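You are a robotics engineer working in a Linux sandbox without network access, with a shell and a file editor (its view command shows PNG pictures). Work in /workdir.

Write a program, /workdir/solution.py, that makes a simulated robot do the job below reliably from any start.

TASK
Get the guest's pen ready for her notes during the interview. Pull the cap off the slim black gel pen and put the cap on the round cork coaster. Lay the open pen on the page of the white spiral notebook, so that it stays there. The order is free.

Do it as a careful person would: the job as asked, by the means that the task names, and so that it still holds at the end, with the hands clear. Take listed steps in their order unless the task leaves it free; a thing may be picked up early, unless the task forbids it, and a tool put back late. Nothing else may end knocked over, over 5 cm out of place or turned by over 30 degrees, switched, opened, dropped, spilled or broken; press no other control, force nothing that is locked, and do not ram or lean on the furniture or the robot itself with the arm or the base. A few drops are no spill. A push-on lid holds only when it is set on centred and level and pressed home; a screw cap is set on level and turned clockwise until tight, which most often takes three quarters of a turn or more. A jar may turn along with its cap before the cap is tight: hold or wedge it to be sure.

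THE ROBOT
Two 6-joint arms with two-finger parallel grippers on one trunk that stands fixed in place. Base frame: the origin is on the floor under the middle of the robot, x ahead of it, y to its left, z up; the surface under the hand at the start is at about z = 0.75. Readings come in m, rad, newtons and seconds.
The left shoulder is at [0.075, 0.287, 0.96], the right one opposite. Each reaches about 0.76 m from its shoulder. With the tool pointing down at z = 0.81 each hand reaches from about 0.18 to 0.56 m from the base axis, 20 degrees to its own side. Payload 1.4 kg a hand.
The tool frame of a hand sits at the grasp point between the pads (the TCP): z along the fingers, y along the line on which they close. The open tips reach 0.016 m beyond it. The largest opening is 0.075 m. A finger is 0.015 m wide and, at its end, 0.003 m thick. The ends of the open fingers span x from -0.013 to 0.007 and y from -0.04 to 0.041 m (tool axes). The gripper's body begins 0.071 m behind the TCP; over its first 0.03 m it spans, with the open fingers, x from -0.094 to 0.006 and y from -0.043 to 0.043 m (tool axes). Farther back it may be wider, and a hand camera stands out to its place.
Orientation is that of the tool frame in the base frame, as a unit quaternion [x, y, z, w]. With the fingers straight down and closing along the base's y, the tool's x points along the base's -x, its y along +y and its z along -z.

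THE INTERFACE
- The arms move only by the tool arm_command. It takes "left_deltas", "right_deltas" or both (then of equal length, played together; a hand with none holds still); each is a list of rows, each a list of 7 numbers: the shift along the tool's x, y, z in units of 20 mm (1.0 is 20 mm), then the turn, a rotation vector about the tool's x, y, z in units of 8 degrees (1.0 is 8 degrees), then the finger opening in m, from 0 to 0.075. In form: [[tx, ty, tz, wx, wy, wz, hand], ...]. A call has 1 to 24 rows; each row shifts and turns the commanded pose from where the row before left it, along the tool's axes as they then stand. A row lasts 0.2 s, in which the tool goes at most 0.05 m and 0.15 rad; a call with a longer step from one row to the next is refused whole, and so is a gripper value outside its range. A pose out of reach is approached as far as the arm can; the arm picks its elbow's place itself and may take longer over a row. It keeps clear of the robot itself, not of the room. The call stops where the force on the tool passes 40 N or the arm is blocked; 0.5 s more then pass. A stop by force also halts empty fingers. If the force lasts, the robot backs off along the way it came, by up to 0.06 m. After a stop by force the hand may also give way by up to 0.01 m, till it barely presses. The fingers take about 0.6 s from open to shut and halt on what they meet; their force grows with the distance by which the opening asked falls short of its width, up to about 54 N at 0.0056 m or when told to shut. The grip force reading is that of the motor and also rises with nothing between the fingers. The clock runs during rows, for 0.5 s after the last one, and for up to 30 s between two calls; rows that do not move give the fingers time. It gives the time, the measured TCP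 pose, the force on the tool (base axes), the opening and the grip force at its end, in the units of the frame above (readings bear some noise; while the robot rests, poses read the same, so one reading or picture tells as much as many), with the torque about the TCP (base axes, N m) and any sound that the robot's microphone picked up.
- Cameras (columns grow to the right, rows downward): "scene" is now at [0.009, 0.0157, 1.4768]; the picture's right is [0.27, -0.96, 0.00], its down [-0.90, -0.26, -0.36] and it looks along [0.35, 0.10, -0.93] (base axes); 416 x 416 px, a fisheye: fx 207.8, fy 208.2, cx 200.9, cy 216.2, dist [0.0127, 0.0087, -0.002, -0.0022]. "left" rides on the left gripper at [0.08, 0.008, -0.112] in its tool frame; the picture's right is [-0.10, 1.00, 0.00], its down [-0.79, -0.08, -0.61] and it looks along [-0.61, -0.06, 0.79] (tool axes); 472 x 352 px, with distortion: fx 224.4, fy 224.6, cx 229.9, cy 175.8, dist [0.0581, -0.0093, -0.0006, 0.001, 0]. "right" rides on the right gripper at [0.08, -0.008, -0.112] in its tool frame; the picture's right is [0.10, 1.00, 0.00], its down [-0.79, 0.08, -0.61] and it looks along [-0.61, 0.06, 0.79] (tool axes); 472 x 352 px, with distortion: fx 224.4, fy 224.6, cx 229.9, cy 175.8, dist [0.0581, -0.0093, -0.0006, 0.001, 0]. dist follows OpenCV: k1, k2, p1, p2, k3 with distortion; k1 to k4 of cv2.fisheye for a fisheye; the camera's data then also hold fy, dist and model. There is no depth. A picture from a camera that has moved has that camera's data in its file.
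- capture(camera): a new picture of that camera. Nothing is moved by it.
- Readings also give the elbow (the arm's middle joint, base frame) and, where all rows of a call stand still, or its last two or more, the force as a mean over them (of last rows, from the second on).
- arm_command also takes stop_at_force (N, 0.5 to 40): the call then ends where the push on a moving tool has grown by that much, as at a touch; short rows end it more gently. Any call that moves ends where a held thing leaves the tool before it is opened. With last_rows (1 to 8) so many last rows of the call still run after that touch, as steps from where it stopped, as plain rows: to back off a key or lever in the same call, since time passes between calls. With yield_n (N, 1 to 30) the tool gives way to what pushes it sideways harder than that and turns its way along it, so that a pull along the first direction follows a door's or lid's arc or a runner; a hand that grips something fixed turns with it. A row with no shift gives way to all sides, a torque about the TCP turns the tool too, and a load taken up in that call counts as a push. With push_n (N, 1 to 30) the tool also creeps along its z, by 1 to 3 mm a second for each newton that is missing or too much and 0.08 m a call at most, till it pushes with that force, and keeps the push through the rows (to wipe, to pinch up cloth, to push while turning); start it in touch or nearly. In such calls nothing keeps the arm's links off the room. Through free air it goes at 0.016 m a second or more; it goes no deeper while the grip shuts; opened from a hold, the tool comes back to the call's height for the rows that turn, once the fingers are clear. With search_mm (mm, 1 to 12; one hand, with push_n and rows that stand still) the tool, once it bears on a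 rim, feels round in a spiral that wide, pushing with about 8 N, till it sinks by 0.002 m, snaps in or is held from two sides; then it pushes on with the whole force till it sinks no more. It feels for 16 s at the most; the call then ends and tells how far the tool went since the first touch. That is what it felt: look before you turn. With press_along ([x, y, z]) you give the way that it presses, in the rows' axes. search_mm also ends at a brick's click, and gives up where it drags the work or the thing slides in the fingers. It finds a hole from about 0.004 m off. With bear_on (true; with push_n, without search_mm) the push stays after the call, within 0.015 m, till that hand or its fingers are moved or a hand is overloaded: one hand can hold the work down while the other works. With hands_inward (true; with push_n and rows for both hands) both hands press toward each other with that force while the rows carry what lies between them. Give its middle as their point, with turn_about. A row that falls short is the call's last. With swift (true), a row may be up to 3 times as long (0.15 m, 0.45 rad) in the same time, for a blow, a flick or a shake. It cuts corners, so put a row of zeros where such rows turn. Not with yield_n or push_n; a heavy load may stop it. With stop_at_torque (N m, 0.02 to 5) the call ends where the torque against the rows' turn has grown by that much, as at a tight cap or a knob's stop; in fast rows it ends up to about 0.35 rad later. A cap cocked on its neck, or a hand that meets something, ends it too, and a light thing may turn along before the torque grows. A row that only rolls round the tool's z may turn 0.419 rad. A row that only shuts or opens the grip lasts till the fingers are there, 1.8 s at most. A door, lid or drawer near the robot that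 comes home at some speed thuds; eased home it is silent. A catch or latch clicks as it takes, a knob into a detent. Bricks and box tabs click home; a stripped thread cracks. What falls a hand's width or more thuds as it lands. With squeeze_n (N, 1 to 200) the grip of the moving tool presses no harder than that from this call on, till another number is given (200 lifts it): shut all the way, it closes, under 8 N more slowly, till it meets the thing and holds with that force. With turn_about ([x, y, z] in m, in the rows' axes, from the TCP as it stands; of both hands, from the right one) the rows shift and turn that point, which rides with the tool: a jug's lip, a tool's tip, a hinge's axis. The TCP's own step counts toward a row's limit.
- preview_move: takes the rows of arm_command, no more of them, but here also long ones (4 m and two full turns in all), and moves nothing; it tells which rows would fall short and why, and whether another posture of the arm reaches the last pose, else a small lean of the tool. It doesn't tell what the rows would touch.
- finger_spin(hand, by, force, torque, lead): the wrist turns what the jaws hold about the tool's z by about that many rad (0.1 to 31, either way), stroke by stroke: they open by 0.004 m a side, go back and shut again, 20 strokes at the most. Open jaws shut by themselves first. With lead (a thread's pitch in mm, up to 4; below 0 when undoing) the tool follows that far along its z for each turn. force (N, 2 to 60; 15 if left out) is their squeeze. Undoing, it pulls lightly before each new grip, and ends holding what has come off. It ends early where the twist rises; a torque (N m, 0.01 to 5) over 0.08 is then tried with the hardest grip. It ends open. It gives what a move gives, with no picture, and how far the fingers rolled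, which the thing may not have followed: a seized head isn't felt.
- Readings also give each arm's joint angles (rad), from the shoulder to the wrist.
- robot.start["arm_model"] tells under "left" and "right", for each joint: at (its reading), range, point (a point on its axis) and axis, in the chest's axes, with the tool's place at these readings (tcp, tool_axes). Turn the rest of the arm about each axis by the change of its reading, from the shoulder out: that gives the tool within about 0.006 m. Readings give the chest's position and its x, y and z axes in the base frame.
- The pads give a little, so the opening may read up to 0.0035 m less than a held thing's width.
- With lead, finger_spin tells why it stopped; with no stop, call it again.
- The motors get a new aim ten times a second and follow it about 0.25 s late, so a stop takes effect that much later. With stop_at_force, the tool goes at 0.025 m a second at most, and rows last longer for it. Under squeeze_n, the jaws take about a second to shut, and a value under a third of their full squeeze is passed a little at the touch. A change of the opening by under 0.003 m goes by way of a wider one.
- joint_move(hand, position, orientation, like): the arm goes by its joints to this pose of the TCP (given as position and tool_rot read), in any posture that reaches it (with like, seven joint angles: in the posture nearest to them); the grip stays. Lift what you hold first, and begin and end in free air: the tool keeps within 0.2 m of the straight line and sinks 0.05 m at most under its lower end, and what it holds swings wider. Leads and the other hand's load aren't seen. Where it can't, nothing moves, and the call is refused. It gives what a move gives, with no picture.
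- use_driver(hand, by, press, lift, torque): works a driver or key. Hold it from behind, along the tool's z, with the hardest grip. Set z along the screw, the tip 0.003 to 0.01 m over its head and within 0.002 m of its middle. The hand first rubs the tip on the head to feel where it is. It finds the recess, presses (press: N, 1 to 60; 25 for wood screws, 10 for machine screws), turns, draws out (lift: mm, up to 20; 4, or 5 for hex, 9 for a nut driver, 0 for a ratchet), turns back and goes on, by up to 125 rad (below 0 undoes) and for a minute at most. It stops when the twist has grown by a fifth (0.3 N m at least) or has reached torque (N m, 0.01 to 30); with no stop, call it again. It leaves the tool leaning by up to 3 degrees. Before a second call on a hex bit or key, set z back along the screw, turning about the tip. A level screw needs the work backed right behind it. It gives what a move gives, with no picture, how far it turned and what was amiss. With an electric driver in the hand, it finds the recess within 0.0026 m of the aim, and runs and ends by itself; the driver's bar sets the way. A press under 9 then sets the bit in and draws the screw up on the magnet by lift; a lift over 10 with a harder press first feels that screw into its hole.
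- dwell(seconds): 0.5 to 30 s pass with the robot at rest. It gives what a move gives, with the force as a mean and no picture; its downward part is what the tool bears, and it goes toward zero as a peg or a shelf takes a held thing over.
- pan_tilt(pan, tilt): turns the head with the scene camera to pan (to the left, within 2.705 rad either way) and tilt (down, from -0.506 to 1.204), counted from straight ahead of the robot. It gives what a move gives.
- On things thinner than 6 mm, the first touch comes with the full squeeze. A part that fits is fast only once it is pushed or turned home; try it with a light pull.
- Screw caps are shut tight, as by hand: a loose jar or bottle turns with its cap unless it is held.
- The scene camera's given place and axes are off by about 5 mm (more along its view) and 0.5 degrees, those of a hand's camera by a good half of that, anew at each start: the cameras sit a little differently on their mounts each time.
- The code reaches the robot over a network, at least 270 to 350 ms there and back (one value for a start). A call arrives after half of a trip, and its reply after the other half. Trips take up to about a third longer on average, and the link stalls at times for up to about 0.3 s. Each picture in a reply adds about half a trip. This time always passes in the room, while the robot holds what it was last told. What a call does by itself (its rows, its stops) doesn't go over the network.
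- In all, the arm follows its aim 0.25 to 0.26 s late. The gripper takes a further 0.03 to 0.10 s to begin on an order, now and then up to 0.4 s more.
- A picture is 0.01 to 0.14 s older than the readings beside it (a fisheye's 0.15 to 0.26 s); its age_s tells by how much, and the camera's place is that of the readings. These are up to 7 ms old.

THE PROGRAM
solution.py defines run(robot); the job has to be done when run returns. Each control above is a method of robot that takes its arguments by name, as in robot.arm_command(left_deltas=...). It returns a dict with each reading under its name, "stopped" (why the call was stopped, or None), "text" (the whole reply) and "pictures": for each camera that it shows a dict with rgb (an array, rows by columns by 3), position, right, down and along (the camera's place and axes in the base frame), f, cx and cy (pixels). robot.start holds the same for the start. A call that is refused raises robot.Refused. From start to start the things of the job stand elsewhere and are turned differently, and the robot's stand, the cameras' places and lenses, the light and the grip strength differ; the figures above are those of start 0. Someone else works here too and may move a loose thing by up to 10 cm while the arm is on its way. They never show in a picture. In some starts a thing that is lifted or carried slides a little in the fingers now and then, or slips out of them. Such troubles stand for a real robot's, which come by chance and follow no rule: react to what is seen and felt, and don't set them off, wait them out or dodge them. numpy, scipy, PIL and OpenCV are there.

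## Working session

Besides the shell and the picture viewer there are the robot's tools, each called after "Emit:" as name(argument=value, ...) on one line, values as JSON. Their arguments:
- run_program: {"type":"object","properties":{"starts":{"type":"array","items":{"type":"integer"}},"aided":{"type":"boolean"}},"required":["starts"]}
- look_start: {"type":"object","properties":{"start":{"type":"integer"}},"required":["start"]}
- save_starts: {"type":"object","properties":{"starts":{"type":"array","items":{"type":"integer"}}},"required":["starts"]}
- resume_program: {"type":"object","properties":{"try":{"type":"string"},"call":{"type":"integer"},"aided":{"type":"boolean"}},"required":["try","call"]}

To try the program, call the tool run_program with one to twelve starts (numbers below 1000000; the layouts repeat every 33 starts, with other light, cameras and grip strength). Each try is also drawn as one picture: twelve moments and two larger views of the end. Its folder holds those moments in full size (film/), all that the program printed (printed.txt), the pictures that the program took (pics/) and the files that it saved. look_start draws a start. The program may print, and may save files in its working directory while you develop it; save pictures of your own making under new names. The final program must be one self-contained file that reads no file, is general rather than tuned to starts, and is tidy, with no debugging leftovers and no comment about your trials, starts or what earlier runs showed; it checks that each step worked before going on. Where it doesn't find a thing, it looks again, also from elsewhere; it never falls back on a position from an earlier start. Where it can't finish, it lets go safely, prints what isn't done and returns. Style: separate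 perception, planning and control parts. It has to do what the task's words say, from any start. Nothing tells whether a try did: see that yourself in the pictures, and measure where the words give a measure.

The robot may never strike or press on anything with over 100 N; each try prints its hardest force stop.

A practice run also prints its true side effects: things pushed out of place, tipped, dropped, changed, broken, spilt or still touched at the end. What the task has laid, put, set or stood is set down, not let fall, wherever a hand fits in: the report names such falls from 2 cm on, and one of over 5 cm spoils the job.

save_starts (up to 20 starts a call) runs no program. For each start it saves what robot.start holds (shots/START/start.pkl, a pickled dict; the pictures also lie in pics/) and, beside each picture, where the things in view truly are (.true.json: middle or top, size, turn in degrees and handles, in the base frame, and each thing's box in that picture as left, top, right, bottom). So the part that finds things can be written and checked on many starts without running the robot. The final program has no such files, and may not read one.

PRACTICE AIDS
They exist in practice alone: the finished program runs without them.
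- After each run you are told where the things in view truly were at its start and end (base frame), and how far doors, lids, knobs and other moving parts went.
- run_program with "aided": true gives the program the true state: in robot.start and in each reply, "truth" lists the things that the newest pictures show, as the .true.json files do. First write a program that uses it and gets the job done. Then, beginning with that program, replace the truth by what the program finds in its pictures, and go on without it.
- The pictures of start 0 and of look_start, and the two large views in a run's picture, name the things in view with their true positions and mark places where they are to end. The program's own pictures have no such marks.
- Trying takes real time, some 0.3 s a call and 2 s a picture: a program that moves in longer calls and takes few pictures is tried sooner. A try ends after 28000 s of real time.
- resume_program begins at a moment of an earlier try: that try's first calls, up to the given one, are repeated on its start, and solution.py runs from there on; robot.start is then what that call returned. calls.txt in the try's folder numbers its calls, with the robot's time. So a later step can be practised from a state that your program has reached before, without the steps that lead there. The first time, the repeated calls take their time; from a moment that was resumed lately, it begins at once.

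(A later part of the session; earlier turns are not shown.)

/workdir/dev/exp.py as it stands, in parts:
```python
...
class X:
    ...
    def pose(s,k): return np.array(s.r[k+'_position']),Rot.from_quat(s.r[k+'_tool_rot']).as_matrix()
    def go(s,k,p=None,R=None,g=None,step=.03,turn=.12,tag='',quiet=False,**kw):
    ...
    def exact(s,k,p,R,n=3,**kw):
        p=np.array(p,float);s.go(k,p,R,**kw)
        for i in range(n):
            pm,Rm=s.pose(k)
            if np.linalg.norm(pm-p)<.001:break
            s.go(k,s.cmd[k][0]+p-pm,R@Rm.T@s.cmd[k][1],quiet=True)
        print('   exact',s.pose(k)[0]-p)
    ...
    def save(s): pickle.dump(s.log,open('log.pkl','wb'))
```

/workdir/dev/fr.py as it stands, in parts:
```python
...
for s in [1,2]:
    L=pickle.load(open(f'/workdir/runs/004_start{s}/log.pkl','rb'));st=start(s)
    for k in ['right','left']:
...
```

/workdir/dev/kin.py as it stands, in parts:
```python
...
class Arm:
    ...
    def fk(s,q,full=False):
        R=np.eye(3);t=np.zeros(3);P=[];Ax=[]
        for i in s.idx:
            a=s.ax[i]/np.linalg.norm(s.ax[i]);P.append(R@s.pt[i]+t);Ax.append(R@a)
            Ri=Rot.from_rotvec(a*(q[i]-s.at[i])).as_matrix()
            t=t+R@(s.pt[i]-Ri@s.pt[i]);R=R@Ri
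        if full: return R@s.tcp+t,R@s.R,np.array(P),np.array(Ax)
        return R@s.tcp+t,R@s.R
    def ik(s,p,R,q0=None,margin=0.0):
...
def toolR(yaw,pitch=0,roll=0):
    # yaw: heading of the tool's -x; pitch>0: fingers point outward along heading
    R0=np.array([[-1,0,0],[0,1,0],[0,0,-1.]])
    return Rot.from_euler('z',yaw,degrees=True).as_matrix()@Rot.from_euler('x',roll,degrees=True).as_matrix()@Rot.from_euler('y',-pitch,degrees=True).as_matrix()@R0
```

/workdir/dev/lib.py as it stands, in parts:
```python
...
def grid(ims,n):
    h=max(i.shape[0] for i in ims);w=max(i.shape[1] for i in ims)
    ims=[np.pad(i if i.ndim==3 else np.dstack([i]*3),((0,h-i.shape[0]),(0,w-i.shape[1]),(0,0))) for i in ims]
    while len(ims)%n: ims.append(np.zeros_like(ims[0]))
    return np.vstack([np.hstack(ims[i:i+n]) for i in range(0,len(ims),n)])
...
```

View /workdir/m.png

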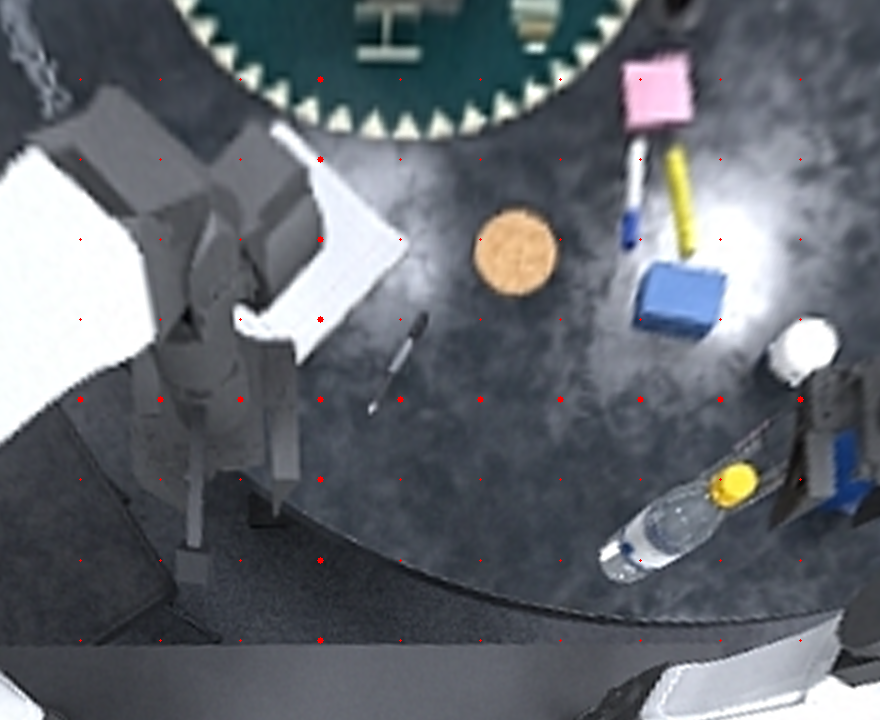

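```bash
cd /workdir; cat > solution.py <<'E'
import sys; sys.path.insert(0,'/workdir/dev')
from exp import *
def run(robot):
    sys.stdout=open('out.txt','w')
    x=X(robot)
    try: job(x,robot)
    finally: x.save(); sys.stdout.flush()
def job(x,robot):
    def show(tag):
        print('   TRUTH',tag,[(t['name'],t['centre'],t['yaw'],t['tilt']) for t in x.r['truth'] if t['name'] in('gel pen','pen cap')], x.r['right_position'],x.r['left_position'])
    C=lambda n:np.array(x.T[n]['centre'])
    def touch(k,p,R,zmin):
        while True:
            z0=x.pose(k)[0][2]
            d=p-x.pose(k)[0];d*=.7;d[2]=-.003
            x.go(k,x.cmd[k][0]+d,tag='touch')
            if z0-x.pose(k)[0][2]<.001 and x.pose(k)[0][2]<zmin: break
    robot.pan_tilt(pan=-.2,tilt=1.0)
    x.go('left',[.33,.22,.95],toolR(0,10));x.cap('scene')
    cap=C('pen cap');pen=C('gel pen');d=(cap-pen);d[2]=0;d/=np.linalg.norm(d);psi=np.degrees(np.arctan2(d[1],d[0]))
    pr=next(p for p in range(15,45,5) if x.A['right'].ik(cap+[.01,0,.02],toolR(psi,p),margin=.1)[1]<1e-3);print('pitch',pr)
    R=toolR(psi,pr);G=np.array([0,0,.009])
    x.go('right',cap-.06*d+[0,0,.1],R,.05);x.cap('right','high')
    x.go('right',cap-R@G+[0,0,.035],R,.04);x.cap('right','low')
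    x.go('right',cap-R@G+[0,0,.008],R,.03,step=.008);x.cap('right','lower')
    touch('right',cap-R@G,R,.775);x.cap('right','touched')
    x.go('right',g=0,tag='shut');x.go('right');show('shut');x.cap('right','shut')
    x.go('right',x.pose('right')[0]+[0,0,.045],step=.015,tag='lift');x.cap('right','lift');show('lift')
    M=np.array([.53,-.09,.795]);psi=-15
    R=toolR(psi,pr,45)
    x.go('right',M-R@G,R,tag='meet');x.cap('right','meet');show('meet')
    cap=C('pen cap');pen=C('gel pen');d=(cap-pen);d/=np.linalg.norm(d);print(d)
    RL=toolR(psi,25,-45);g=cap-.075*d-RL@G
    x.go('left',g-.08*RL[:,2],RL,.04,tag='pre');x.cap('left','pre')
    x.go('left',g-.03*RL[:,2],RL,.04,step=.01,tag='pre2');x.cap('left','pre2');x.cap('right','pre2')
    x.exact('left',g,RL,step=.01);x.cap('left','at');x.cap('right','at');x.cap('scene','at');show('at')
    x.go('left',g=0,tag='shut');x.go('left');x.cap('left','shut');x.cap('right','shutL');show('shut')
    for i in range(8):
        x.go('right',x.cmd['right'][0]+.005*d,tag='pullR');x.go('left',x.cmd['left'][0]-.005*d,tag='pullL');show('pull')
    x.cap('left','pulled');x.cap('right','pulled');x.cap('scene','pulled')
    co=C('coaster');h=np.degrees(np.arctan2(co[1]+.3,co[0]-.06))
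    pc=next(p for p in range(pr,50,2) if x.A['right'].ik(co+[0,0,.04],toolR(h,p),margin=.1)[1]<1e-3);print('pitch',pc)
    R=toolR(h,pc)
    x.go('right',co-R@G+[0,0,.05],R,tag='toco');x.cap('right','toco')
    x.go('right',co-R@G+[0,0,.018],R,step=.008)
    touch('right',co-R@G,R,.785);show('down')
    x.go('right',g=.025);x.go('right');x.cap('right','open');show('open')
    x.go('right',x.cmd['right'][0]+[-.02,0,.08],step=.01);x.cap('right','up');show('up')
    x.go('right',[.4,-.25,.95],toolR(0,10),.075);x.cap('right','away')
    nb=C('spiral notebook')+[-.02,0,0];R=toolR(-25,30)
    x.go('left',nb-R@G+[0,0,.05],R,tag='tonb');x.cap('left','tonb');show('tonb')
    x.go('left',nb-R@G+[0,0,.018],R,step=.008)
    touch('left',nb-R@G,R,.79);show('down')
    x.go('left',g=.025);x.go('left');x.cap('left','open');show('open')
    x.go('left',x.cmd['left'][0]+[-.02,0,.08],step=.01);x.cap('left','up');show('up')
    x.go('left',[.38,.2,.95],toolR(0,10),.075);x.cap('scene');show('end')
    x.r=robot.dwell(seconds=5);show('end')
E
```

```text
(no output)
```

Emit:
run_program(starts=[0], aided=true)

```text
start 0: the program ran to its end; ended at 103 s after 86 calls; force stops 0; side effects: none; picture: runs/005_start0/film.png
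truly, at the start (base frame, m): gel pen middle [0.52, -0.089, 0.755], turned -120.0 degrees; coaster middle [0.545, -0.235, 0.753], turned 139.0 degrees; spiral notebook middle [0.651, 0.077, 0.761], turned 45.0 degrees; lid middle [0.29, -0.38, 0.96], turned 20.0 degrees; water bottle middle [0.29, -0.38, 0.856], turned 20.0 degrees; pen cap middle [0.582, -0.126, 0.756], turned -120.0 degrees; tall glass middle [0.36, -0.48, 0.825], turned 0.0 degrees
truly, at the end (base frame, m): gel pen middle [0.635, 0.074, 0.768], turned -116.0 degrees; coaster middle [0.545, -0.24, 0.753], turned 139.0 degrees; spiral notebook middle [0.651, 0.077, 0.761], turned 45.0 degrees; lid middle [0.29, -0.38, 0.96], turned 20.0 degrees; water bottle middle [0.29, -0.38, 0.856], turned 20.0 degrees; pen cap middle [0.545, -0.239, 0.762], turned -85.0 degrees; tall glass middle [0.36, -0.48, 0.825], turned 0.0 degrees; sponge middle [0.6, -0.44, 0.766]; marker pen cap middle [0.693, -0.385, 0.759], turned 85.0 degrees; dial middle [0.52, -0.57, 0.798], turned to 0.0 degrees (shut 0.0, open 355.0); kitchen timer middle [0.52, -0.57, 0.767], turned 10.0 degrees; highlighter cap middle [0.684, -0.454, 0.759], turned 98.0 degrees; marker pen middle [0.74, -0.39, 0.758], turned 85.0 degrees; guest pop screen middle [0.766, 0.331, 1.06], turned to -0.0 degrees (shut 0.0, open 150.0); highlighter middle [0.731, -0.448, 0.758], turned 98.0 degrees
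truly, parts that move: guest boom forearm turns from 0 (shut) to 45 (open) degrees: -0 at the start, -0 to -0 on the way, -0 at the end; guest boom arm turns from 0 (shut) to 45 (open) degrees: -0 at the start, -0 to -0 on the way, -0 at the end; dial turns from 0 (shut) to 355 (open) degrees: 0 at the start, 0 to 0 on the way, 0 at the end; guest shock mount turns from 0 (shut) to 20 (open) degrees: -0 at the start, -0 to -0 on the way, -0 at the end; guest microphone clamp slides from -2 (shut) to 3 (open) mm: -0 at the start, -0 to -0 on the way, -0 at the end; guest pop screen turns from 0 (shut) to 150 (open) degrees: -0 at the start, -0 to -0 on the way, -0 at the end
```

```bash
cd /workdir; grep -v '^touch' runs/005_start0/out.txt | sed 's/gel pen/P/;s/pen cap/C/;s/None //;s/ \[\]//' | cut -c1-170; cd dev; cat > sheet.py <<'E'
import sys
from lib import *
L=pickle.load(open(sys.argv[1]+'/log.pkl','rb'));P=[e for e in L if 'pic' in e]
sel=eval('np.r_[%s]'%sys.argv[2]) if len(sys.argv)>2 else range(len(P))
ims=[]
for i in sel:
    if i>=len(P):break
    e=P[i];im=e['pic']['rgb'].copy()
    if e['cam']=='scene': im=cv2.resize(im[110:286,90:326],None,fx=2,fy=2,interpolation=cv2.INTER_CUBIC)
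    cv2.putText(im,f"{i} {e['cam']} {e.get('tag','')}",(3,14),0,.5,(255,255,0),1);ims.append(im)
save(grid(ims,int(sys.argv[3]) if len(sys.argv)>3 else 4),'/workdir/m.png');print(len(P))
E
python3 sheet.py ../runs/005_start0 1:21
```

```text
 left [0.33 0.22 0.95] err [-0.003   0.0003  0.0006] [0.2 0.5 0.4] 3.6 [3.4, -2.0, 2.2] 0.0751 0.1
pitch 20
 right [ 0.5305 -0.0953  0.856 ] err [-0.002   0.0039  0.0039] [ 0.8 -0.1  0.3] 7.0 [-9.3, -4.4, -0.7] 0.05 0.1
 right [ 0.5794 -0.1244  0.7995] err [0.0023 0.0033 0.006 ] [ 0.3 -1.  -0.2] 8.9 [-15.4, -5.6, 0.2] 0.04 0.1
 right [ 0.5794 -0.1244  0.7725] err [0.0002 0.0023 0.0035] [ 0.  -0.2 -0.2] 11.1 [0.8, 0.5, 1.8] 0.03 0.1
shut right [ 0.5793 -0.1266  0.7665] err [-0.0018  0.0008  0.0032] [-0.7  0.1 -0.1] 15.8 [6.2, 3.7, 1.6] 0.0126 53.9
 right [ 0.5793 -0.1266  0.7665] err [-0.0018  0.0008  0.0032] [-0.7  0.1 -0.1] 16.9 [4.6, 3.1, 2.3] 0.0126 53.8
   TRUTH shut [('P', [0.52, -0.089, 0.756], -123.0, 90), ('C', [0.579, -0.13, 0.756], -123.0, 90)] [0.5775, -0.1258, 0.7697] [0.3267, 0.2208, 0.9504]
lift right [ 0.5775 -0.1258  0.8147] err [-0.0008  0.0002 -0.0068] [-0.4  0.4 -0.1] 19.1 [-10.3, -4.0, -0.1] 0.0126 53.7
   TRUTH lift [('P', [0.519, -0.088, 0.794], -123.0, 90), ('C', [0.579, -0.129, 0.794], -123.0, 90)] [0.5767, -0.1256, 0.8079] [0.3267, 0.2208, 0.9504]
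meet right [ 0.5255 -0.095   0.801 ] err [ 0.0004  0.0005 -0.0059] [-0.6  0.6  0.1] 21.9 [4.1, 1.2, -1.3] 0.0126 53.3
   TRUTH meet [('P', [0.461, -0.069, 0.791], -108.0, 92), ('C', [0.529, -0.091, 0.788], -108.0, 92)] [0.5259, -0.0945, 0.7951] [0.3266, 0.2206, 0.9503]
[ 0.9506 -0.3075 -0.0419]
pre left [ 0.4361 -0.0031  0.8482] err [-0.0023  0.0023  0.0035] [ 0.5 -0.   0.4] 25.1 [-2.2, 1.5, 2.8] 0.04 0.1
pre2 left [ 0.4483 -0.0395  0.8161] err [-0.0025  0.0018  0.0027] [-0.   0.2 -0.2] 27.6 [-2.8, 2.1, 1.9] 0.04 0.1
 left [ 0.4555 -0.0614  0.7969] err [-0.0025  0.0015  0.0033] [-0.   0.2 -0.2] 30.2 [-4.7, 2.4, 2.5] 0.04 0.0
   exact [ 0.0007  0.0011 -0.0014]
   TRUTH at [('P', [0.46, -0.069, 0.791], -108.0, 92), ('C', [0.529, -0.092, 0.788], -108.0, 92)] [0.5254, -0.0949, 0.795] [0.4562, -0.0603, 0.7955]
shut left [ 0.4565 -0.062   0.7956] err [-0.0014  0.0006 -0.0002] [0.3 0.2 0.3] 36.2 [-2.4, 1.9, -0.1] 0.0096 54.0
 left [ 0.4565 -0.062   0.7956] err [-0.0014  0.0006 -0.0002] [0.3 0.2 0.3] 37.2 [-2.3, 1.1, 0.1] 0.0096 53.9
   TRUTH shut [('P', [0.46, -0.069, 0.791], -108.0, 92), ('C', [0.529, -0.092, 0.788], -108.0, 92)] [0.5253, -0.0952, 0.7949] [0.4551, -0.0614, 0.7954]
pullR right [ 0.5302 -0.0965  0.8008] err [-0.0045  0.0006 -0.0057] [-0.4  0.9  0.1] 39.3 [-3.8, 0.5, -0.4] 0.0126 54.4
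pullL left [ 0.4517 -0.0605  0.7958] err [ 0.003  -0.0014 -0.0004] [-0.4 -0.3  0.4] 40.4 [6.8, -3.0, 0.6] 0.0096 53.7
   TRUTH pull [('P', [0.46, -0.07, 0.791], -108.0, 91), ('C', [0.529, -0.092, 0.789], -108.0, 93)] [0.5256, -0.0958, 0.7953] [0.4547, -0.0619, 0.7954]
pullR right [ 0.535  -0.0981  0.8006] err [-0.008   0.0022 -0.005 ] [-0.6  1.3  0.7] 41.4 [-6.8, 0.0, 2.0] 0.0126 53.9
pullL left [ 0.447  -0.0589  0.796 ] err [ 0.0031  0.0003 -0.0022] [-0.2 -0.1  0.7] 42.5 [4.1, -2.5, 0.0] 0.0096 53.8 ['heard: pop']
   TRUTH pull [('P', [0.455, -0.066, 0.79], -108.0, 92), ('C', [0.53, -0.092, 0.791], -107.0, 93)] [0.5275, -0.0957, 0.7969] [0.4501, -0.0586, 0.7938]
pullR right [ 0.5397 -0.0996  0.8004] err [0.0011 0.0015 0.0058] [ 0.1 -0.6  0.2] 43.6 [-4.5, -0.5, 1.7] 0.0126 53.8
pullL left [ 0.4422 -0.0574  0.7962] err [ 0.0001  0.0026 -0.0077] [0.4 1.  0.7] 44.6 [5.6, -2.4, 0.2] 0.0096 53.5
   TRUTH pull [('P', [0.447, -0.062, 0.784], -108.0, 93), ('C', [0.544, -0.095, 0.8], -107.0, 91)] [0.5408, -0.0981, 0.8062] [0.4423, -0.0548, 0.7885]
pullR right [ 0.5445 -0.1011  0.8001] err [-0.0001  0.0012  0.0033] [-0.  -0.2 -0. ] 45.6 [-4.2, -1.3, 0.7] 0.0126 54.3
pullL left [ 0.4375 -0.0559  0.7964] err [-0.0011  0.0031 -0.007 ] [0.5 1.  0.4] 46.7 [3.4, -2.0, -0.6] 0.0096 53.8
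   TRUTH pull [('P', [0.441, -0.061, 0.785], -108.0, 93), ('C', [0.548, -0.097, 0.797], -108.0, 92)] [0.5449, -0.1008, 0.8034] [0.4364, -0.0528, 0.7894]
pullR right [ 0.5492 -0.1027  0.7999] err [0.0008 0.0013 0.0047] [-0.  -0.5 -0.3] 47.8 [-3.5, 0.9, 0.9] 0.0126 53.5
pullL left [ 0.4327 -0.0543  0.7966] err [-0.0015  0.003  -0.0079] [0.5 1.2 0.2] 48.8 [3.8, -2.2, -0.8] 0.0096 54.1
   TRUTH pull [('P', [0.436, -0.059, 0.784], -109.0, 93), ('C', [0.554, -0.099, 0.798], -108.0, 91)] [0.5504, -0.102, 0.8047] [0.4312, -0.0513, 0.7887]
pullR right [ 0.554  -0.1042  0.7997] err [0.0003 0.0016 0.0032] [-0.1 -0.4 -0.2] 49.9 [-4.5, 0.4, 1.1] 0.0126 54.2
pullL left [ 0.428  -0.0528  0.7968] err [-0.0019  0.0025 -0.0071] [0.4 1.1 0.1] 50.9 [3.8, -2.2, 0.2] 0.0096 53.4
   TRUTH pull [('P', [0.431, -0.058, 0.785], -109.0, 93), ('C', [0.558, -0.099, 0.797], -108.0, 91)] [0.5544, -0.1026, 0.803] [0.4261, -0.0503, 0.7897]
pullR right [ 0.5588 -0.1057  0.7995] err [0.0007 0.0007 0.0046] [-0.  -0.5 -0.3] 51.9 [-5.0, 0.3, 1.1] 0.0126 53.8
pullL left [ 0.4232 -0.0512  0.797 ] err [-0.0019  0.0029 -0.0062] [0.5 1.  0.1] 53.0 [4.3, -2.3, -0.3] 0.0096 53.9
   TRUTH pull [('P', [0.426, -0.056, 0.786], -109.0, 93), ('C', [0.563, -0.102, 0.798], -108.0, 91)] [0.5597, -0.105, 0.8043] [0.4213, -0.0483, 0.7908]
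pullR right [ 0.5635 -0.1073  0.7993] err [0.0005 0.0008 0.0035] [-0.1 -0.4 -0.2] 54.0 [-5.0, 0.4, 1.8] 0.0126 54.3
pullL left [ 0.4185 -0.0497  0.7972] err [-0.0014  0.0026 -0.0059] [ 0.4  0.8 -0. ] 55.0 [4.3, -1.4, 0.1] 0.0096 54.0
   TRUTH pull [('P', [0.422, -0.055, 0.787], -109.0, 93), ('C', [0.567, -0.103, 0.797], -108.0, 91)] [0.5641, -0.1066, 0.8029] [0.4171, -0.0471, 0.7913]
pitch 20
toco right [ 0.5419 -0.2354  0.8115] err [-0.0026  0.0024 -0.0033] [ 0.4  0.8 -0.4] 59.1 [6.4, 1.9, -1.1] 0.0126 53.9
 right [ 0.5419 -0.2354  0.7795] err [0.0028 0.0019 0.0065] [ 0.4 -0.8 -0.1] 61.5 [-0.8, -0.2, 3.0] 0.0126 53.8
   TRUTH down [('P', [0.421, -0.055, 0.787], -109.0, 93), ('C', [0.545, -0.235, 0.763], -86.0, 88)] [0.5429, -0.2351, 0.7742] [0.4161, -0.0468, 0.7914]
 right [ 0.5387 -0.2373  0.7645] err [0.0047 0.0025 0.01  ] [ 0.5 -1.1 -0.1] 68.1 [-0.2, -0.1, 1.8] 0.0244 0.1
 right [ 0.5387 -0.2373  0.7645] err [0.0047 0.0024 0.01  ] [ 0.5 -1.1 -0.1] 69.2 [-0.7, 0.7, 2.5] 0.0244 0.1
   TRUTH open [('P', [0.421, -0.055, 0.787], -109.0, 93), ('C', [0.546, -0.239, 0.762], -85.0, 90)] [0.5434, -0.2349, 0.7745] [0.4161, -0.0468, 0.7914]
 right [ 0.5187 -0.2373  0.8445] err [-0.0017  0.0006 -0.0055] [ 0.2  0.8 -0. ] 72.3 [2.8, 1.3, -0.8] 0.0244 0.0
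   TRUTH up [('P', [0.421, -0.055, 0.787], -109.0, 93), ('C', [0.545, -0.239, 0.762], -85.0, 90)] [0.517, -0.2367, 0.839] [0.416, -0.0469, 0.7915]
 right [ 0.4  -0.25  0.95] err [ 0.0036  0.0014 -0.0006] [0.1 0.1 0.1] 74.9 [4.2, -0.1, 1.0] 0.0747 0.0
tonb left [0.6269 0.0789 0.8188] err [-0.0081 -0.0028 -0.0125] [ 0.3  2.1 -0. ] 78.3 [9.2, -4.2, -2.1] 0.0096 53.5
   TRUTH tonb [('P', [0.641, 0.064, 0.824], -107.0, 86), ('C', [0.545, -0.239, 0.762], -85.0, 90)] [0.4035, -0.2486, 0.9493] [0.6188, 0.0761, 0.8063]
 left [0.6269 0.0789 0.7868] err [ 0.0013 -0.0032  0.0116] [-0.7 -0.7  0.1] 80.8 [-0.6, -1.2, 1.3] 0.0096 54.1
   TRUTH down [('P', [0.635, 0.074, 0.772], -109.0, 87), ('C', [0.545, -0.239, 0.762], -85.0, 90)] [0.4032, -0.2485, 0.9494] [0.6282, 0.0781, 0.7779]
 left [0.6288 0.0781 0.7688] err [-0.0008  0.0003  0.0093] [-0.4 -0.3  0.2] 88.7 [-0.8, -0.6, -0.2] 0.0244 0.1
 left [0.6288 0.0781 0.7688] err [-0.0008  0.0003  0.0093] [-0.4 -0.3  0.2] 89.8 [-0.1, -0.2, -1.1] 0.0244 0.0
   TRUTH open [('P', [0.635, 0.074, 0.768], -116.0, 91), ('C', [0.545, -0.239, 0.762], -85.0, 90)] [0.4031, -0.2485, 0.9494] [0.628, 0.0784, 0.7781]
 left [0.6088 0.0781 0.8488] err [ 0.0011  0.0026 -0.0084] [-0.   0.7 -0.2] 93.0 [5.5, -1.1, -0.1] 0.0244 0.0
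   TRUTH up [('P', [0.635, 0.074, 0.768], -116.0, 91), ('C', [0.545, -0.239, 0.762], -85.0, 90)] [0.4029, -0.2486, 0.9492] [0.6099, 0.0807, 0.8404]
 left [0.38 0.2  0.95] err [ 0.0023 -0.0029 -0.0023] [-0.3 -0.1 -0.4] 96.4 [6.8, -2.2, 1.7] 0.0751 0.0
   TRUTH end [('P', [0.635, 0.074, 0.768], -116.0, 91), ('C', [0.545, -0.239, 0.762], -85.0, 90)] [0.4028, -0.2486, 0.9492] [0.3823, 0.1971, 0.9477]
   TRUTH end [('P', [0.635, 0.074, 0.768], -116.0, 91), ('C', [0.545, -0.239, 0.762], -85.0, 90)] [0.4027, -0.2485, 0.9492] [0.3821, 0.1973, 0.9476]
27
```

View /workdir/m.png

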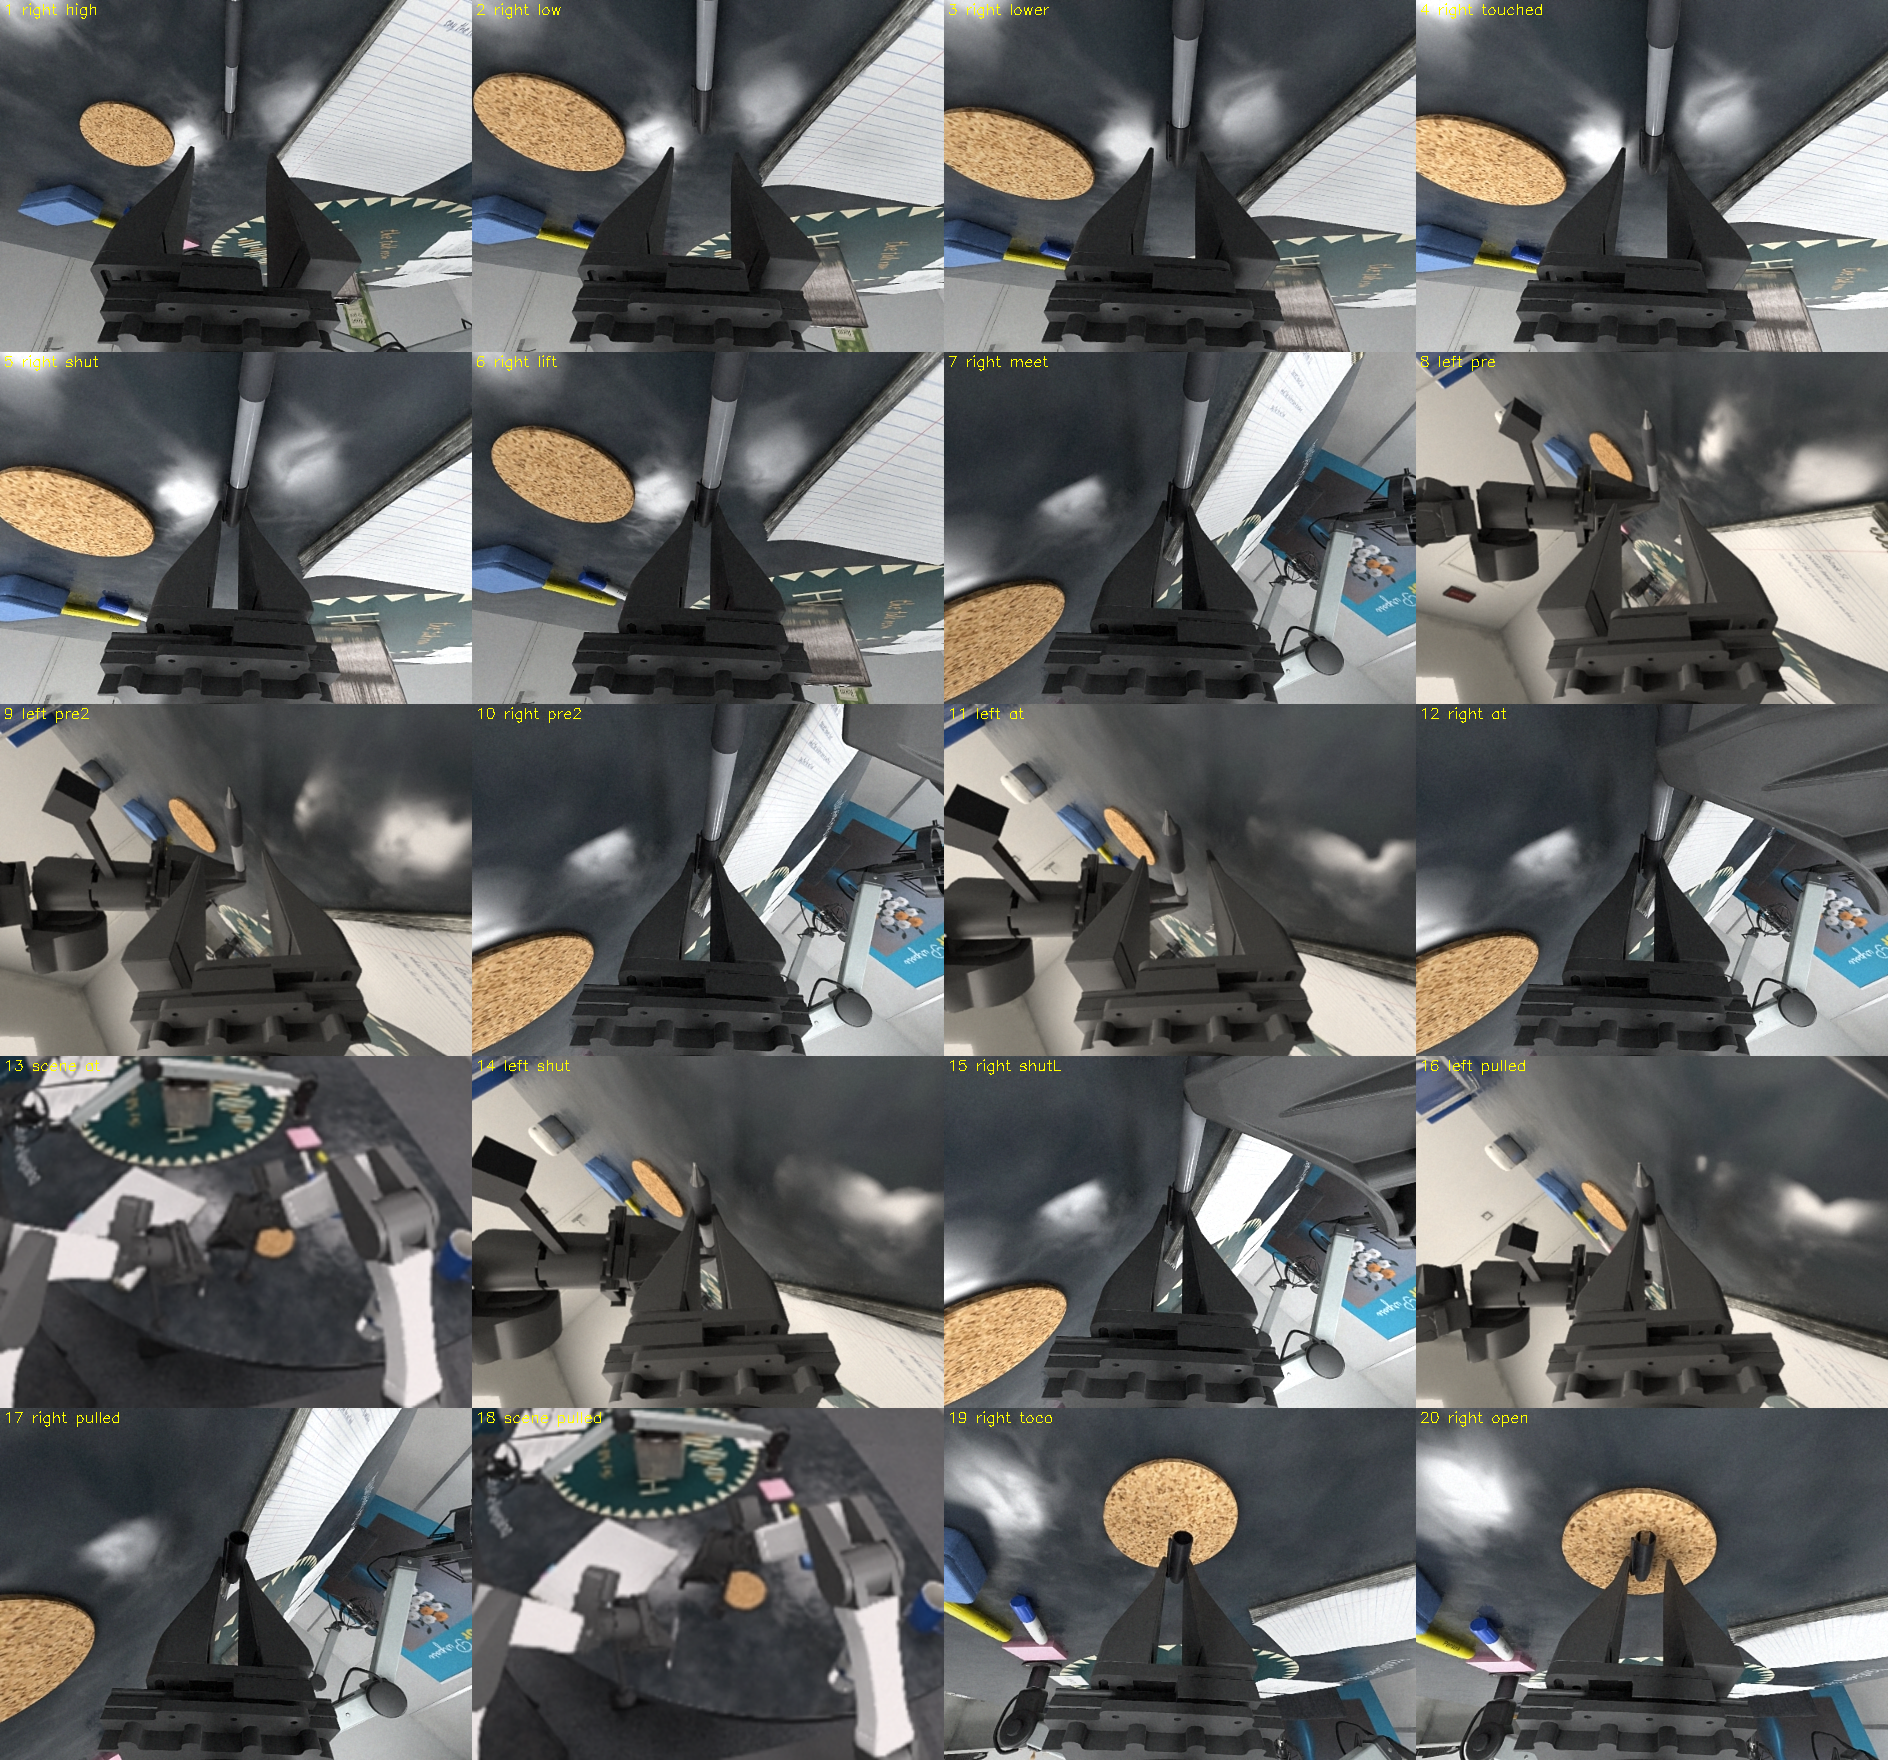

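```bash
cd /workdir/dev; python3 -c "
from kin import *
np.set_printoptions(precision=4,suppress=True,linewidth=200)
L=pickle.load(open('/workdir/runs/005_start0/log.pkl','rb'))
on=False
for e in L:
    if e['tag']=='away': on=True
    if not on: continue
    r=e['r'];T={t['name']:t for t in e.get('truth') or r['truth']}
    if 'gel pen' not in T: continue
    R=Rot.from_quat(r['left_tool_rot']).as_matrix()
    print(e['tag'],'pic' in e,r['time'],r['left_position'],R.T@(np.array(T['gel pen']['centre'])-r['left_position']),T['gel pen']['centre'],T['gel pen']['tilt'],r['left_joint angles'])
"; python3 sheet.py ../runs/005_start0 21:27 3
```

```text
away True 74.9 [0.4157, -0.047, 0.7915] [-0.0034 -0.0014  0.0099] [0.421, -0.055, 0.787] 93 [0.559, 0.761, 0.0, 1.866, -0.208, 1.056, 0.681]
tonb False 78.3 [0.6188, 0.0761, 0.8063] [-0.0306 -0.0018 -0.0038] [0.641, 0.064, 0.824] 86 [0.375, 1.339, 0.0, 0.398, 0.916, 1.534, -0.049]
tonb True 78.3 [0.6188, 0.0761, 0.8063] [-0.0282 -0.0017  0.0006] [0.641, 0.064, 0.819] 86 [0.375, 1.339, 0.0, 0.398, 0.916, 1.534, -0.049]
 False 80.8 [0.6282, 0.0757, 0.7984] [-0.0044 -0.0032  0.0101] [0.635, 0.069, 0.792] 87 [0.37, 1.279, 0.0, 0.567, 0.754, 1.534, -0.052]
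touch False 81.8 [0.6254, 0.0778, 0.7904] [-0.004  -0.0025  0.0098] [0.632, 0.072, 0.784] 87 [0.368, 1.271, 0.0, 0.613, 0.728, 1.534, -0.054]
touch False 82.8 [0.6269, 0.0807, 0.7893] [-0.0048 -0.0031  0.0101] [0.634, 0.074, 0.783] 87 [0.363, 1.274, 0.0, 0.613, 0.724, 1.534, -0.058]
touch False 83.9 [0.626, 0.0804, 0.7833] [-0.0043 -0.002   0.0098] [0.633, 0.075, 0.777] 88 [0.365, 1.286, 0.0, 0.607, 0.723, 1.534, -0.058]
touch False 85.0 [0.6254, 0.0805, 0.7794] [-0.004  -0.0022  0.0097] [0.632, 0.075, 0.773] 88 [0.365, 1.295, 0.0, 0.602, 0.724, 1.534, -0.058]
touch False 86.0 [0.6269, 0.0794, 0.7775] [-0.0031 -0.0014  0.0093] [0.633, 0.075, 0.771] 88 [0.365, 1.311, 0.0, 0.581, 0.728, 1.534, -0.058]
touch False 87.0 [0.6282, 0.0781, 0.7779] [-0.0038 -0.0008  0.0091] [0.635, 0.074, 0.772] 87 [0.367, 1.309, 0.0, 0.585, 0.717, 1.534, -0.058]
 False 88.7 [0.628, 0.0784, 0.7781] [-0.002  -0.001   0.0129] [0.635, 0.074, 0.768] 91 [0.367, 1.307, 0.0, 0.586, 0.717, 1.534, -0.058]
 False 89.8 [0.628, 0.0784, 0.7781] [-0.002  -0.001   0.0129] [0.635, 0.074, 0.768] 91 [0.367, 1.307, 0.0, 0.586, 0.717, 1.534, -0.058]
open True 89.8 [0.628, 0.0784, 0.7781] [-0.002  -0.001   0.0129] [0.635, 0.074, 0.768] 91 [0.367, 1.307, 0.0, 0.586, 0.717, 1.534, -0.058]
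 False 93.0 [0.6099, 0.0807, 0.8404] [0.0133 0.005  0.0756] [0.635, 0.074, 0.768] 91 [0.374, 1.147, 0.0, 0.654, 0.829, 1.534, -0.054]
up True 93.0 [0.6099, 0.0807, 0.8404] [0.0133 0.005  0.0756] [0.635, 0.074, 0.768] 91 [0.374, 1.147, 0.0, 0.654, 0.829, 1.534, -0.054]
 False 96.4 [0.3823, 0.1971, 0.9477] [-0.2179 -0.1205  0.222 ] [0.635, 0.074, 0.768] 91 [0.295, 0.26, 0.0, 1.642, 1.07, 1.616, 0.284]
 True 96.4 [0.3823, 0.1971, 0.9477] [-0.2179 -0.1205  0.222 ] [0.635, 0.074, 0.768] 91 [0.295, 0.26, 0.0, 1.642, 1.07, 1.616, 0.284]
27
```

View /workdir/m.png

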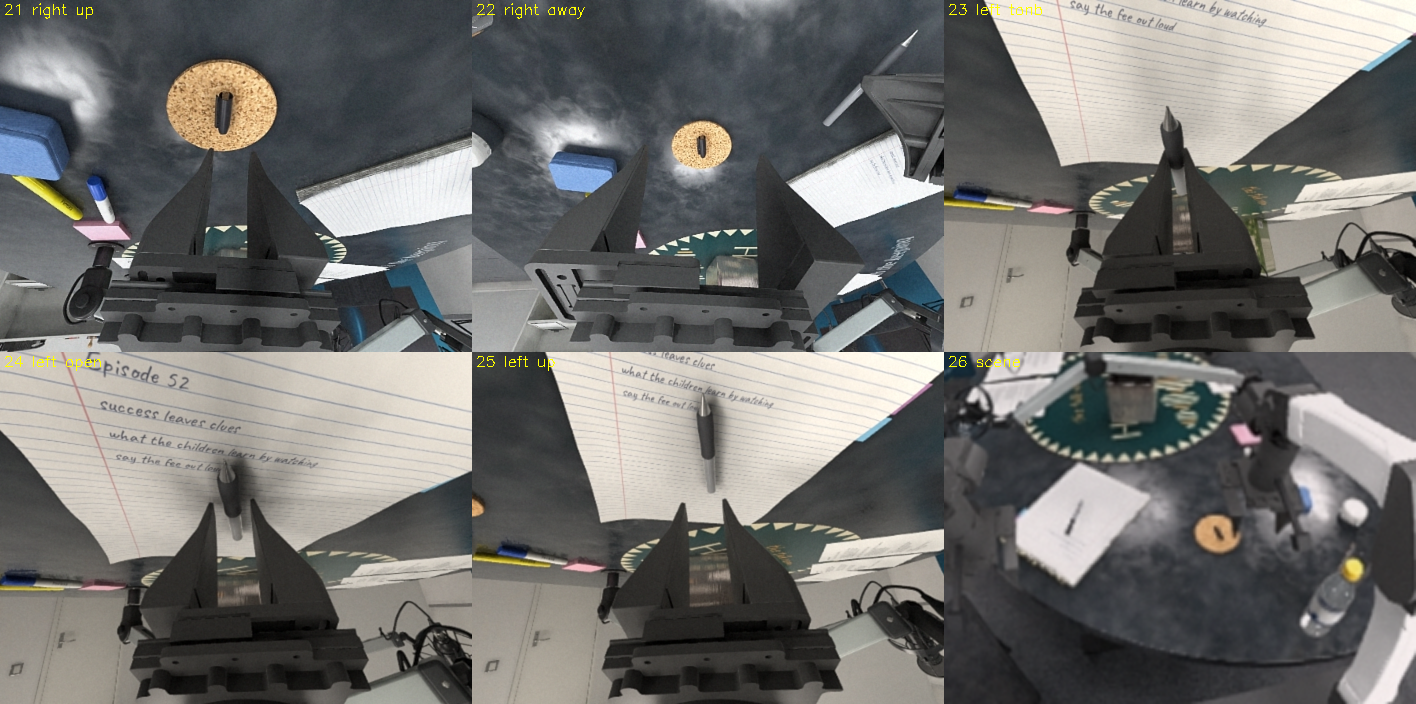

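```bash
cd /workdir; mkdir -p src; cat > dev/ctl0.py <<'E'
import numpy as np
from scipy.spatial.transform import Rotation
from kin import Arm, toolR
FRICTION=np.array([.0035,.012,0,.009,.005,.006,.006])
class Hand:
    def __init__(s,robot,side):
        s.robot=robot;s.side=side;s.r=robot.start;s.A=Arm(s.r,side);s.aim=s.pose();s.g=.075
        s.bias=np.zeros(7);s.log=[]
    def pose(s): return np.array(s.r[s.side+'_position']),Rotation.from_quat(s.r[s.side+'_tool_rot']).as_matrix()
    def q(s): return s.A.ik(*s.pose(),s.r[s.side+'_joint angles'])[0]
    def move(s,p,R,speed=.03,still=1,nmin=3):
        p0,R0=s.pose();q0=s.q();qt,_=s.A.ik(p,R,q0)
        w=Rotation.from_matrix(R0.T@R).as_rotvec();qs=q0;qj=q0.copy();way=np.zeros(7)
        for f in np.linspace(0,1,6)[1:]:
            qs,_=s.A.ik(p0+f*(p-p0),R0@Rotation.from_rotvec(f*w).as_matrix(),qs)
            way=np.clip(way+(qs-qj)/.0015,-1,1);qj=qs
        pa,Ra=s.A.fk(qt+s.bias+FRICTION*way)
        pc,Rc=s.aim;w=Rotation.from_matrix(Rc.T@Ra).as_rotvec()
        L=max(np.linalg.norm(pa-pc),.3*np.linalg.norm(w))
        n=int(min(24-still,max(nmin,np.ceil(1.6*L/speed),np.ceil(np.sqrt(L/.001)))))
        fs=(1-np.cos(np.linspace(0,np.pi,n+1)))/2
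        rows=[[*((Rc@Rotation.from_rotvec(a*w).as_matrix()).T@(pa-pc)*(b-a)/.02),*(np.degrees(w*(b-a))/8),s.g] for a,b in zip(fs,fs[1:])]+[[0]*6+[s.g]]*still
        s.r=s.robot.arm_command(**{s.side+'_deltas':np.array(rows).tolist()});s.aim=(pa,Ra)
        q1=s.q();moved=np.abs(q1-q0)>.002;sure=np.abs(way)>.99
        s.log.append((q0,qt,q1,way.copy(),s.bias.copy(),s.pose()[0]-p,np.linalg.norm(p-p0)))
        s.bias+=np.where(sure,.5*(qt-q1),0)
E
cat > solution.py <<'E'
import sys; sys.path.insert(0,'/workdir/dev')
from ctl0 import *
import pickle
def run(robot):
    rng=np.random.default_rng(0);out={}
    H={k:Hand(robot,k) for k in ['left','right']}
    H['left'].move(np.array([.3,.25,.98]),toolR(0,0))
    for k,c in [('right',[.53,-.17,.86]),('left',[.47,.05,.87])]:
        h=H[k];p=np.array(c);a=np.array([-30,25,0.])
        h.move(p,toolR(*a))
        for i in range(40):
            sc=[.04,.01,.004,0][i%4]
            p=(np.array(c) if i%4==0 else p)+rng.uniform(-1,1,3)*sc
            a=(np.array([-30,25,0.]) if i%4==0 else a)+rng.uniform(-1,1,3)*sc*200
            h.move(p,toolR(*a))
        if k=='right': h.move(np.array([.35,-.2,.95]),toolR(0,0))
        out[k]=h.log
    pickle.dump(out,open('log.pkl','wb'))
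E
```

```text
(no output)
```

Emit:
run_program(starts=[1,3], aided=true)

```text
start 1: the program ran to its end; ended at 181 s after 84 calls; force stops 0; side effects: none; picture: runs/006_start1/film.png
truly, at the start (base frame, m): gel pen middle [0.47, -0.089, 0.755], turned -120.0 degrees; coaster middle [0.613, -0.278, 0.753], turned 98.0 degrees; spiral notebook middle [0.601, 0.077, 0.761], turned 45.0 degrees; lid middle [0.24, -0.38, 0.96], turned 19.0 degrees; water bottle middle [0.24, -0.38, 0.856], turned 19.0 degrees; pen cap middle [0.532, -0.126, 0.756], turned -120.0 degrees; tall glass middle [0.31, -0.48, 0.825], turned 0.0 degrees; sponge middle [0.55, -0.44, 0.766]
truly, at the end (base frame, m): gel pen middle [0.47, -0.089, 0.755], turned -120.0 degrees; coaster middle [0.613, -0.278, 0.753], turned 98.0 degrees; spiral notebook middle [0.601, 0.077, 0.761], turned 45.0 degrees; pen cap middle [0.532, -0.126, 0.756], turned -120.0 degrees; lid middle [0.24, -0.38, 0.96], turned 19.0 degrees; water bottle middle [0.24, -0.38, 0.856], turned 19.0 degrees; tall glass middle [0.31, -0.48, 0.825], turned 0.0 degrees; guest boom forearm middle [0.831, 0.101, 0.947], turned to -0.0 degrees (shut 0.0, open 45.0); sponge middle [0.55, -0.44, 0.766]; guest shock mount middle [0.802, 0.272, 0.954], turned to -0.0 degrees (shut 0.0, open 20.0); marker pen cap middle [0.643, -0.385, 0.759], turned 85.0 degrees; guest microphone lead middle [0.871, 0.187, 0.892]; guest microphone middle [0.786, 0.294, 0.982], turned -28.0 degrees; guest pop screen middle [0.716, 0.331, 1.06], turned to -0.0 degrees (shut 0.0, open 150.0); guest microphone plug middle [0.861, 0.254, 0.905], turned -28.0 degrees; dial middle [0.47, -0.57, 0.798], turned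 to 0.0 degrees (shut 0.0, open 355.0)
truly, parts that move: guest pop screen turns from 0 (shut) to 150 (open) degrees: -0 at the start, -0 to -0 on the way, -0 at the end; guest boom arm turns from 0 (shut) to 45 (open) degrees: -0 at the start, -0 to -0 on the way, -0 at the end; guest boom forearm turns from 0 (shut) to 45 (open) degrees: -0 at the start, -0 to -0 on the way, -0 at the end; guest shock mount turns from 0 (shut) to 20 (open) degrees: -0 at the start, -0 to -0 on the way, -0 at the end; dial turns from 0 (shut) to 355 (open) degrees: 0 at the start, 0 to 0 on the way, 0 at the end

start 3: the program ran to its end; ended at 177 s after 84 calls; force stops 0; side effects: none; picture: runs/006_start3/film.png
truly, at the start (base frame, m): gel pen middle [0.52, -0.139, 0.755], turned -120.0 degrees; coaster middle [0.472, -0.3, 0.753], turned 140.0 degrees; spiral notebook middle [0.651, 0.027, 0.761], turned 45.0 degrees; water bottle middle [0.29, -0.43, 0.856], turned 20.0 degrees; pen cap middle [0.582, -0.176, 0.756], turned -120.0 degrees; sponge middle [0.6, -0.49, 0.766]
truly, at the end (base frame, m): gel pen middle [0.52, -0.139, 0.755], turned -120.0 degrees; coaster middle [0.472, -0.3, 0.753], turned 140.0 degrees; spiral notebook middle [0.651, 0.027, 0.761], turned 45.0 degrees; pen cap middle [0.582, -0.176, 0.756], turned -120.0 degrees; water bottle middle [0.29, -0.43, 0.856], turned 20.0 degrees; tall glass middle [0.36, -0.53, 0.825], turned 0.0 degrees; guest boom forearm middle [0.881, 0.051, 0.947], turned to -0.0 degrees (shut 0.0, open 45.0); guest shock mount middle [0.852, 0.222, 0.954], turned to -0.0 degrees (shut 0.0, open 20.0); guest microphone middle [0.836, 0.244, 0.982], turned -28.0 degrees; guest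 pop screen middle [0.766, 0.281, 1.06], turned to -0.0 degrees (shut 0.0, open 150.0); sponge middle [0.6, -0.49, 0.766]
truly, parts that move: guest boom arm turns from 0 (shut) to 45 (open) degrees: -0 at the start, -0 to -0 on the way, -0 at the end; guest boom forearm turns from 0 (shut) to 45 (open) degrees: -0 at the start, -0 to -0 on the way, -0 at the end; guest pop screen turns from 0 (shut) to 150 (open) degrees: -0 at the start, -0 to -0 on the way, -0 at the end; guest shock mount turns from 0 (shut) to 20 (open) degrees: -0 at the start, -0 to -0 on the way, -0 at the end
```

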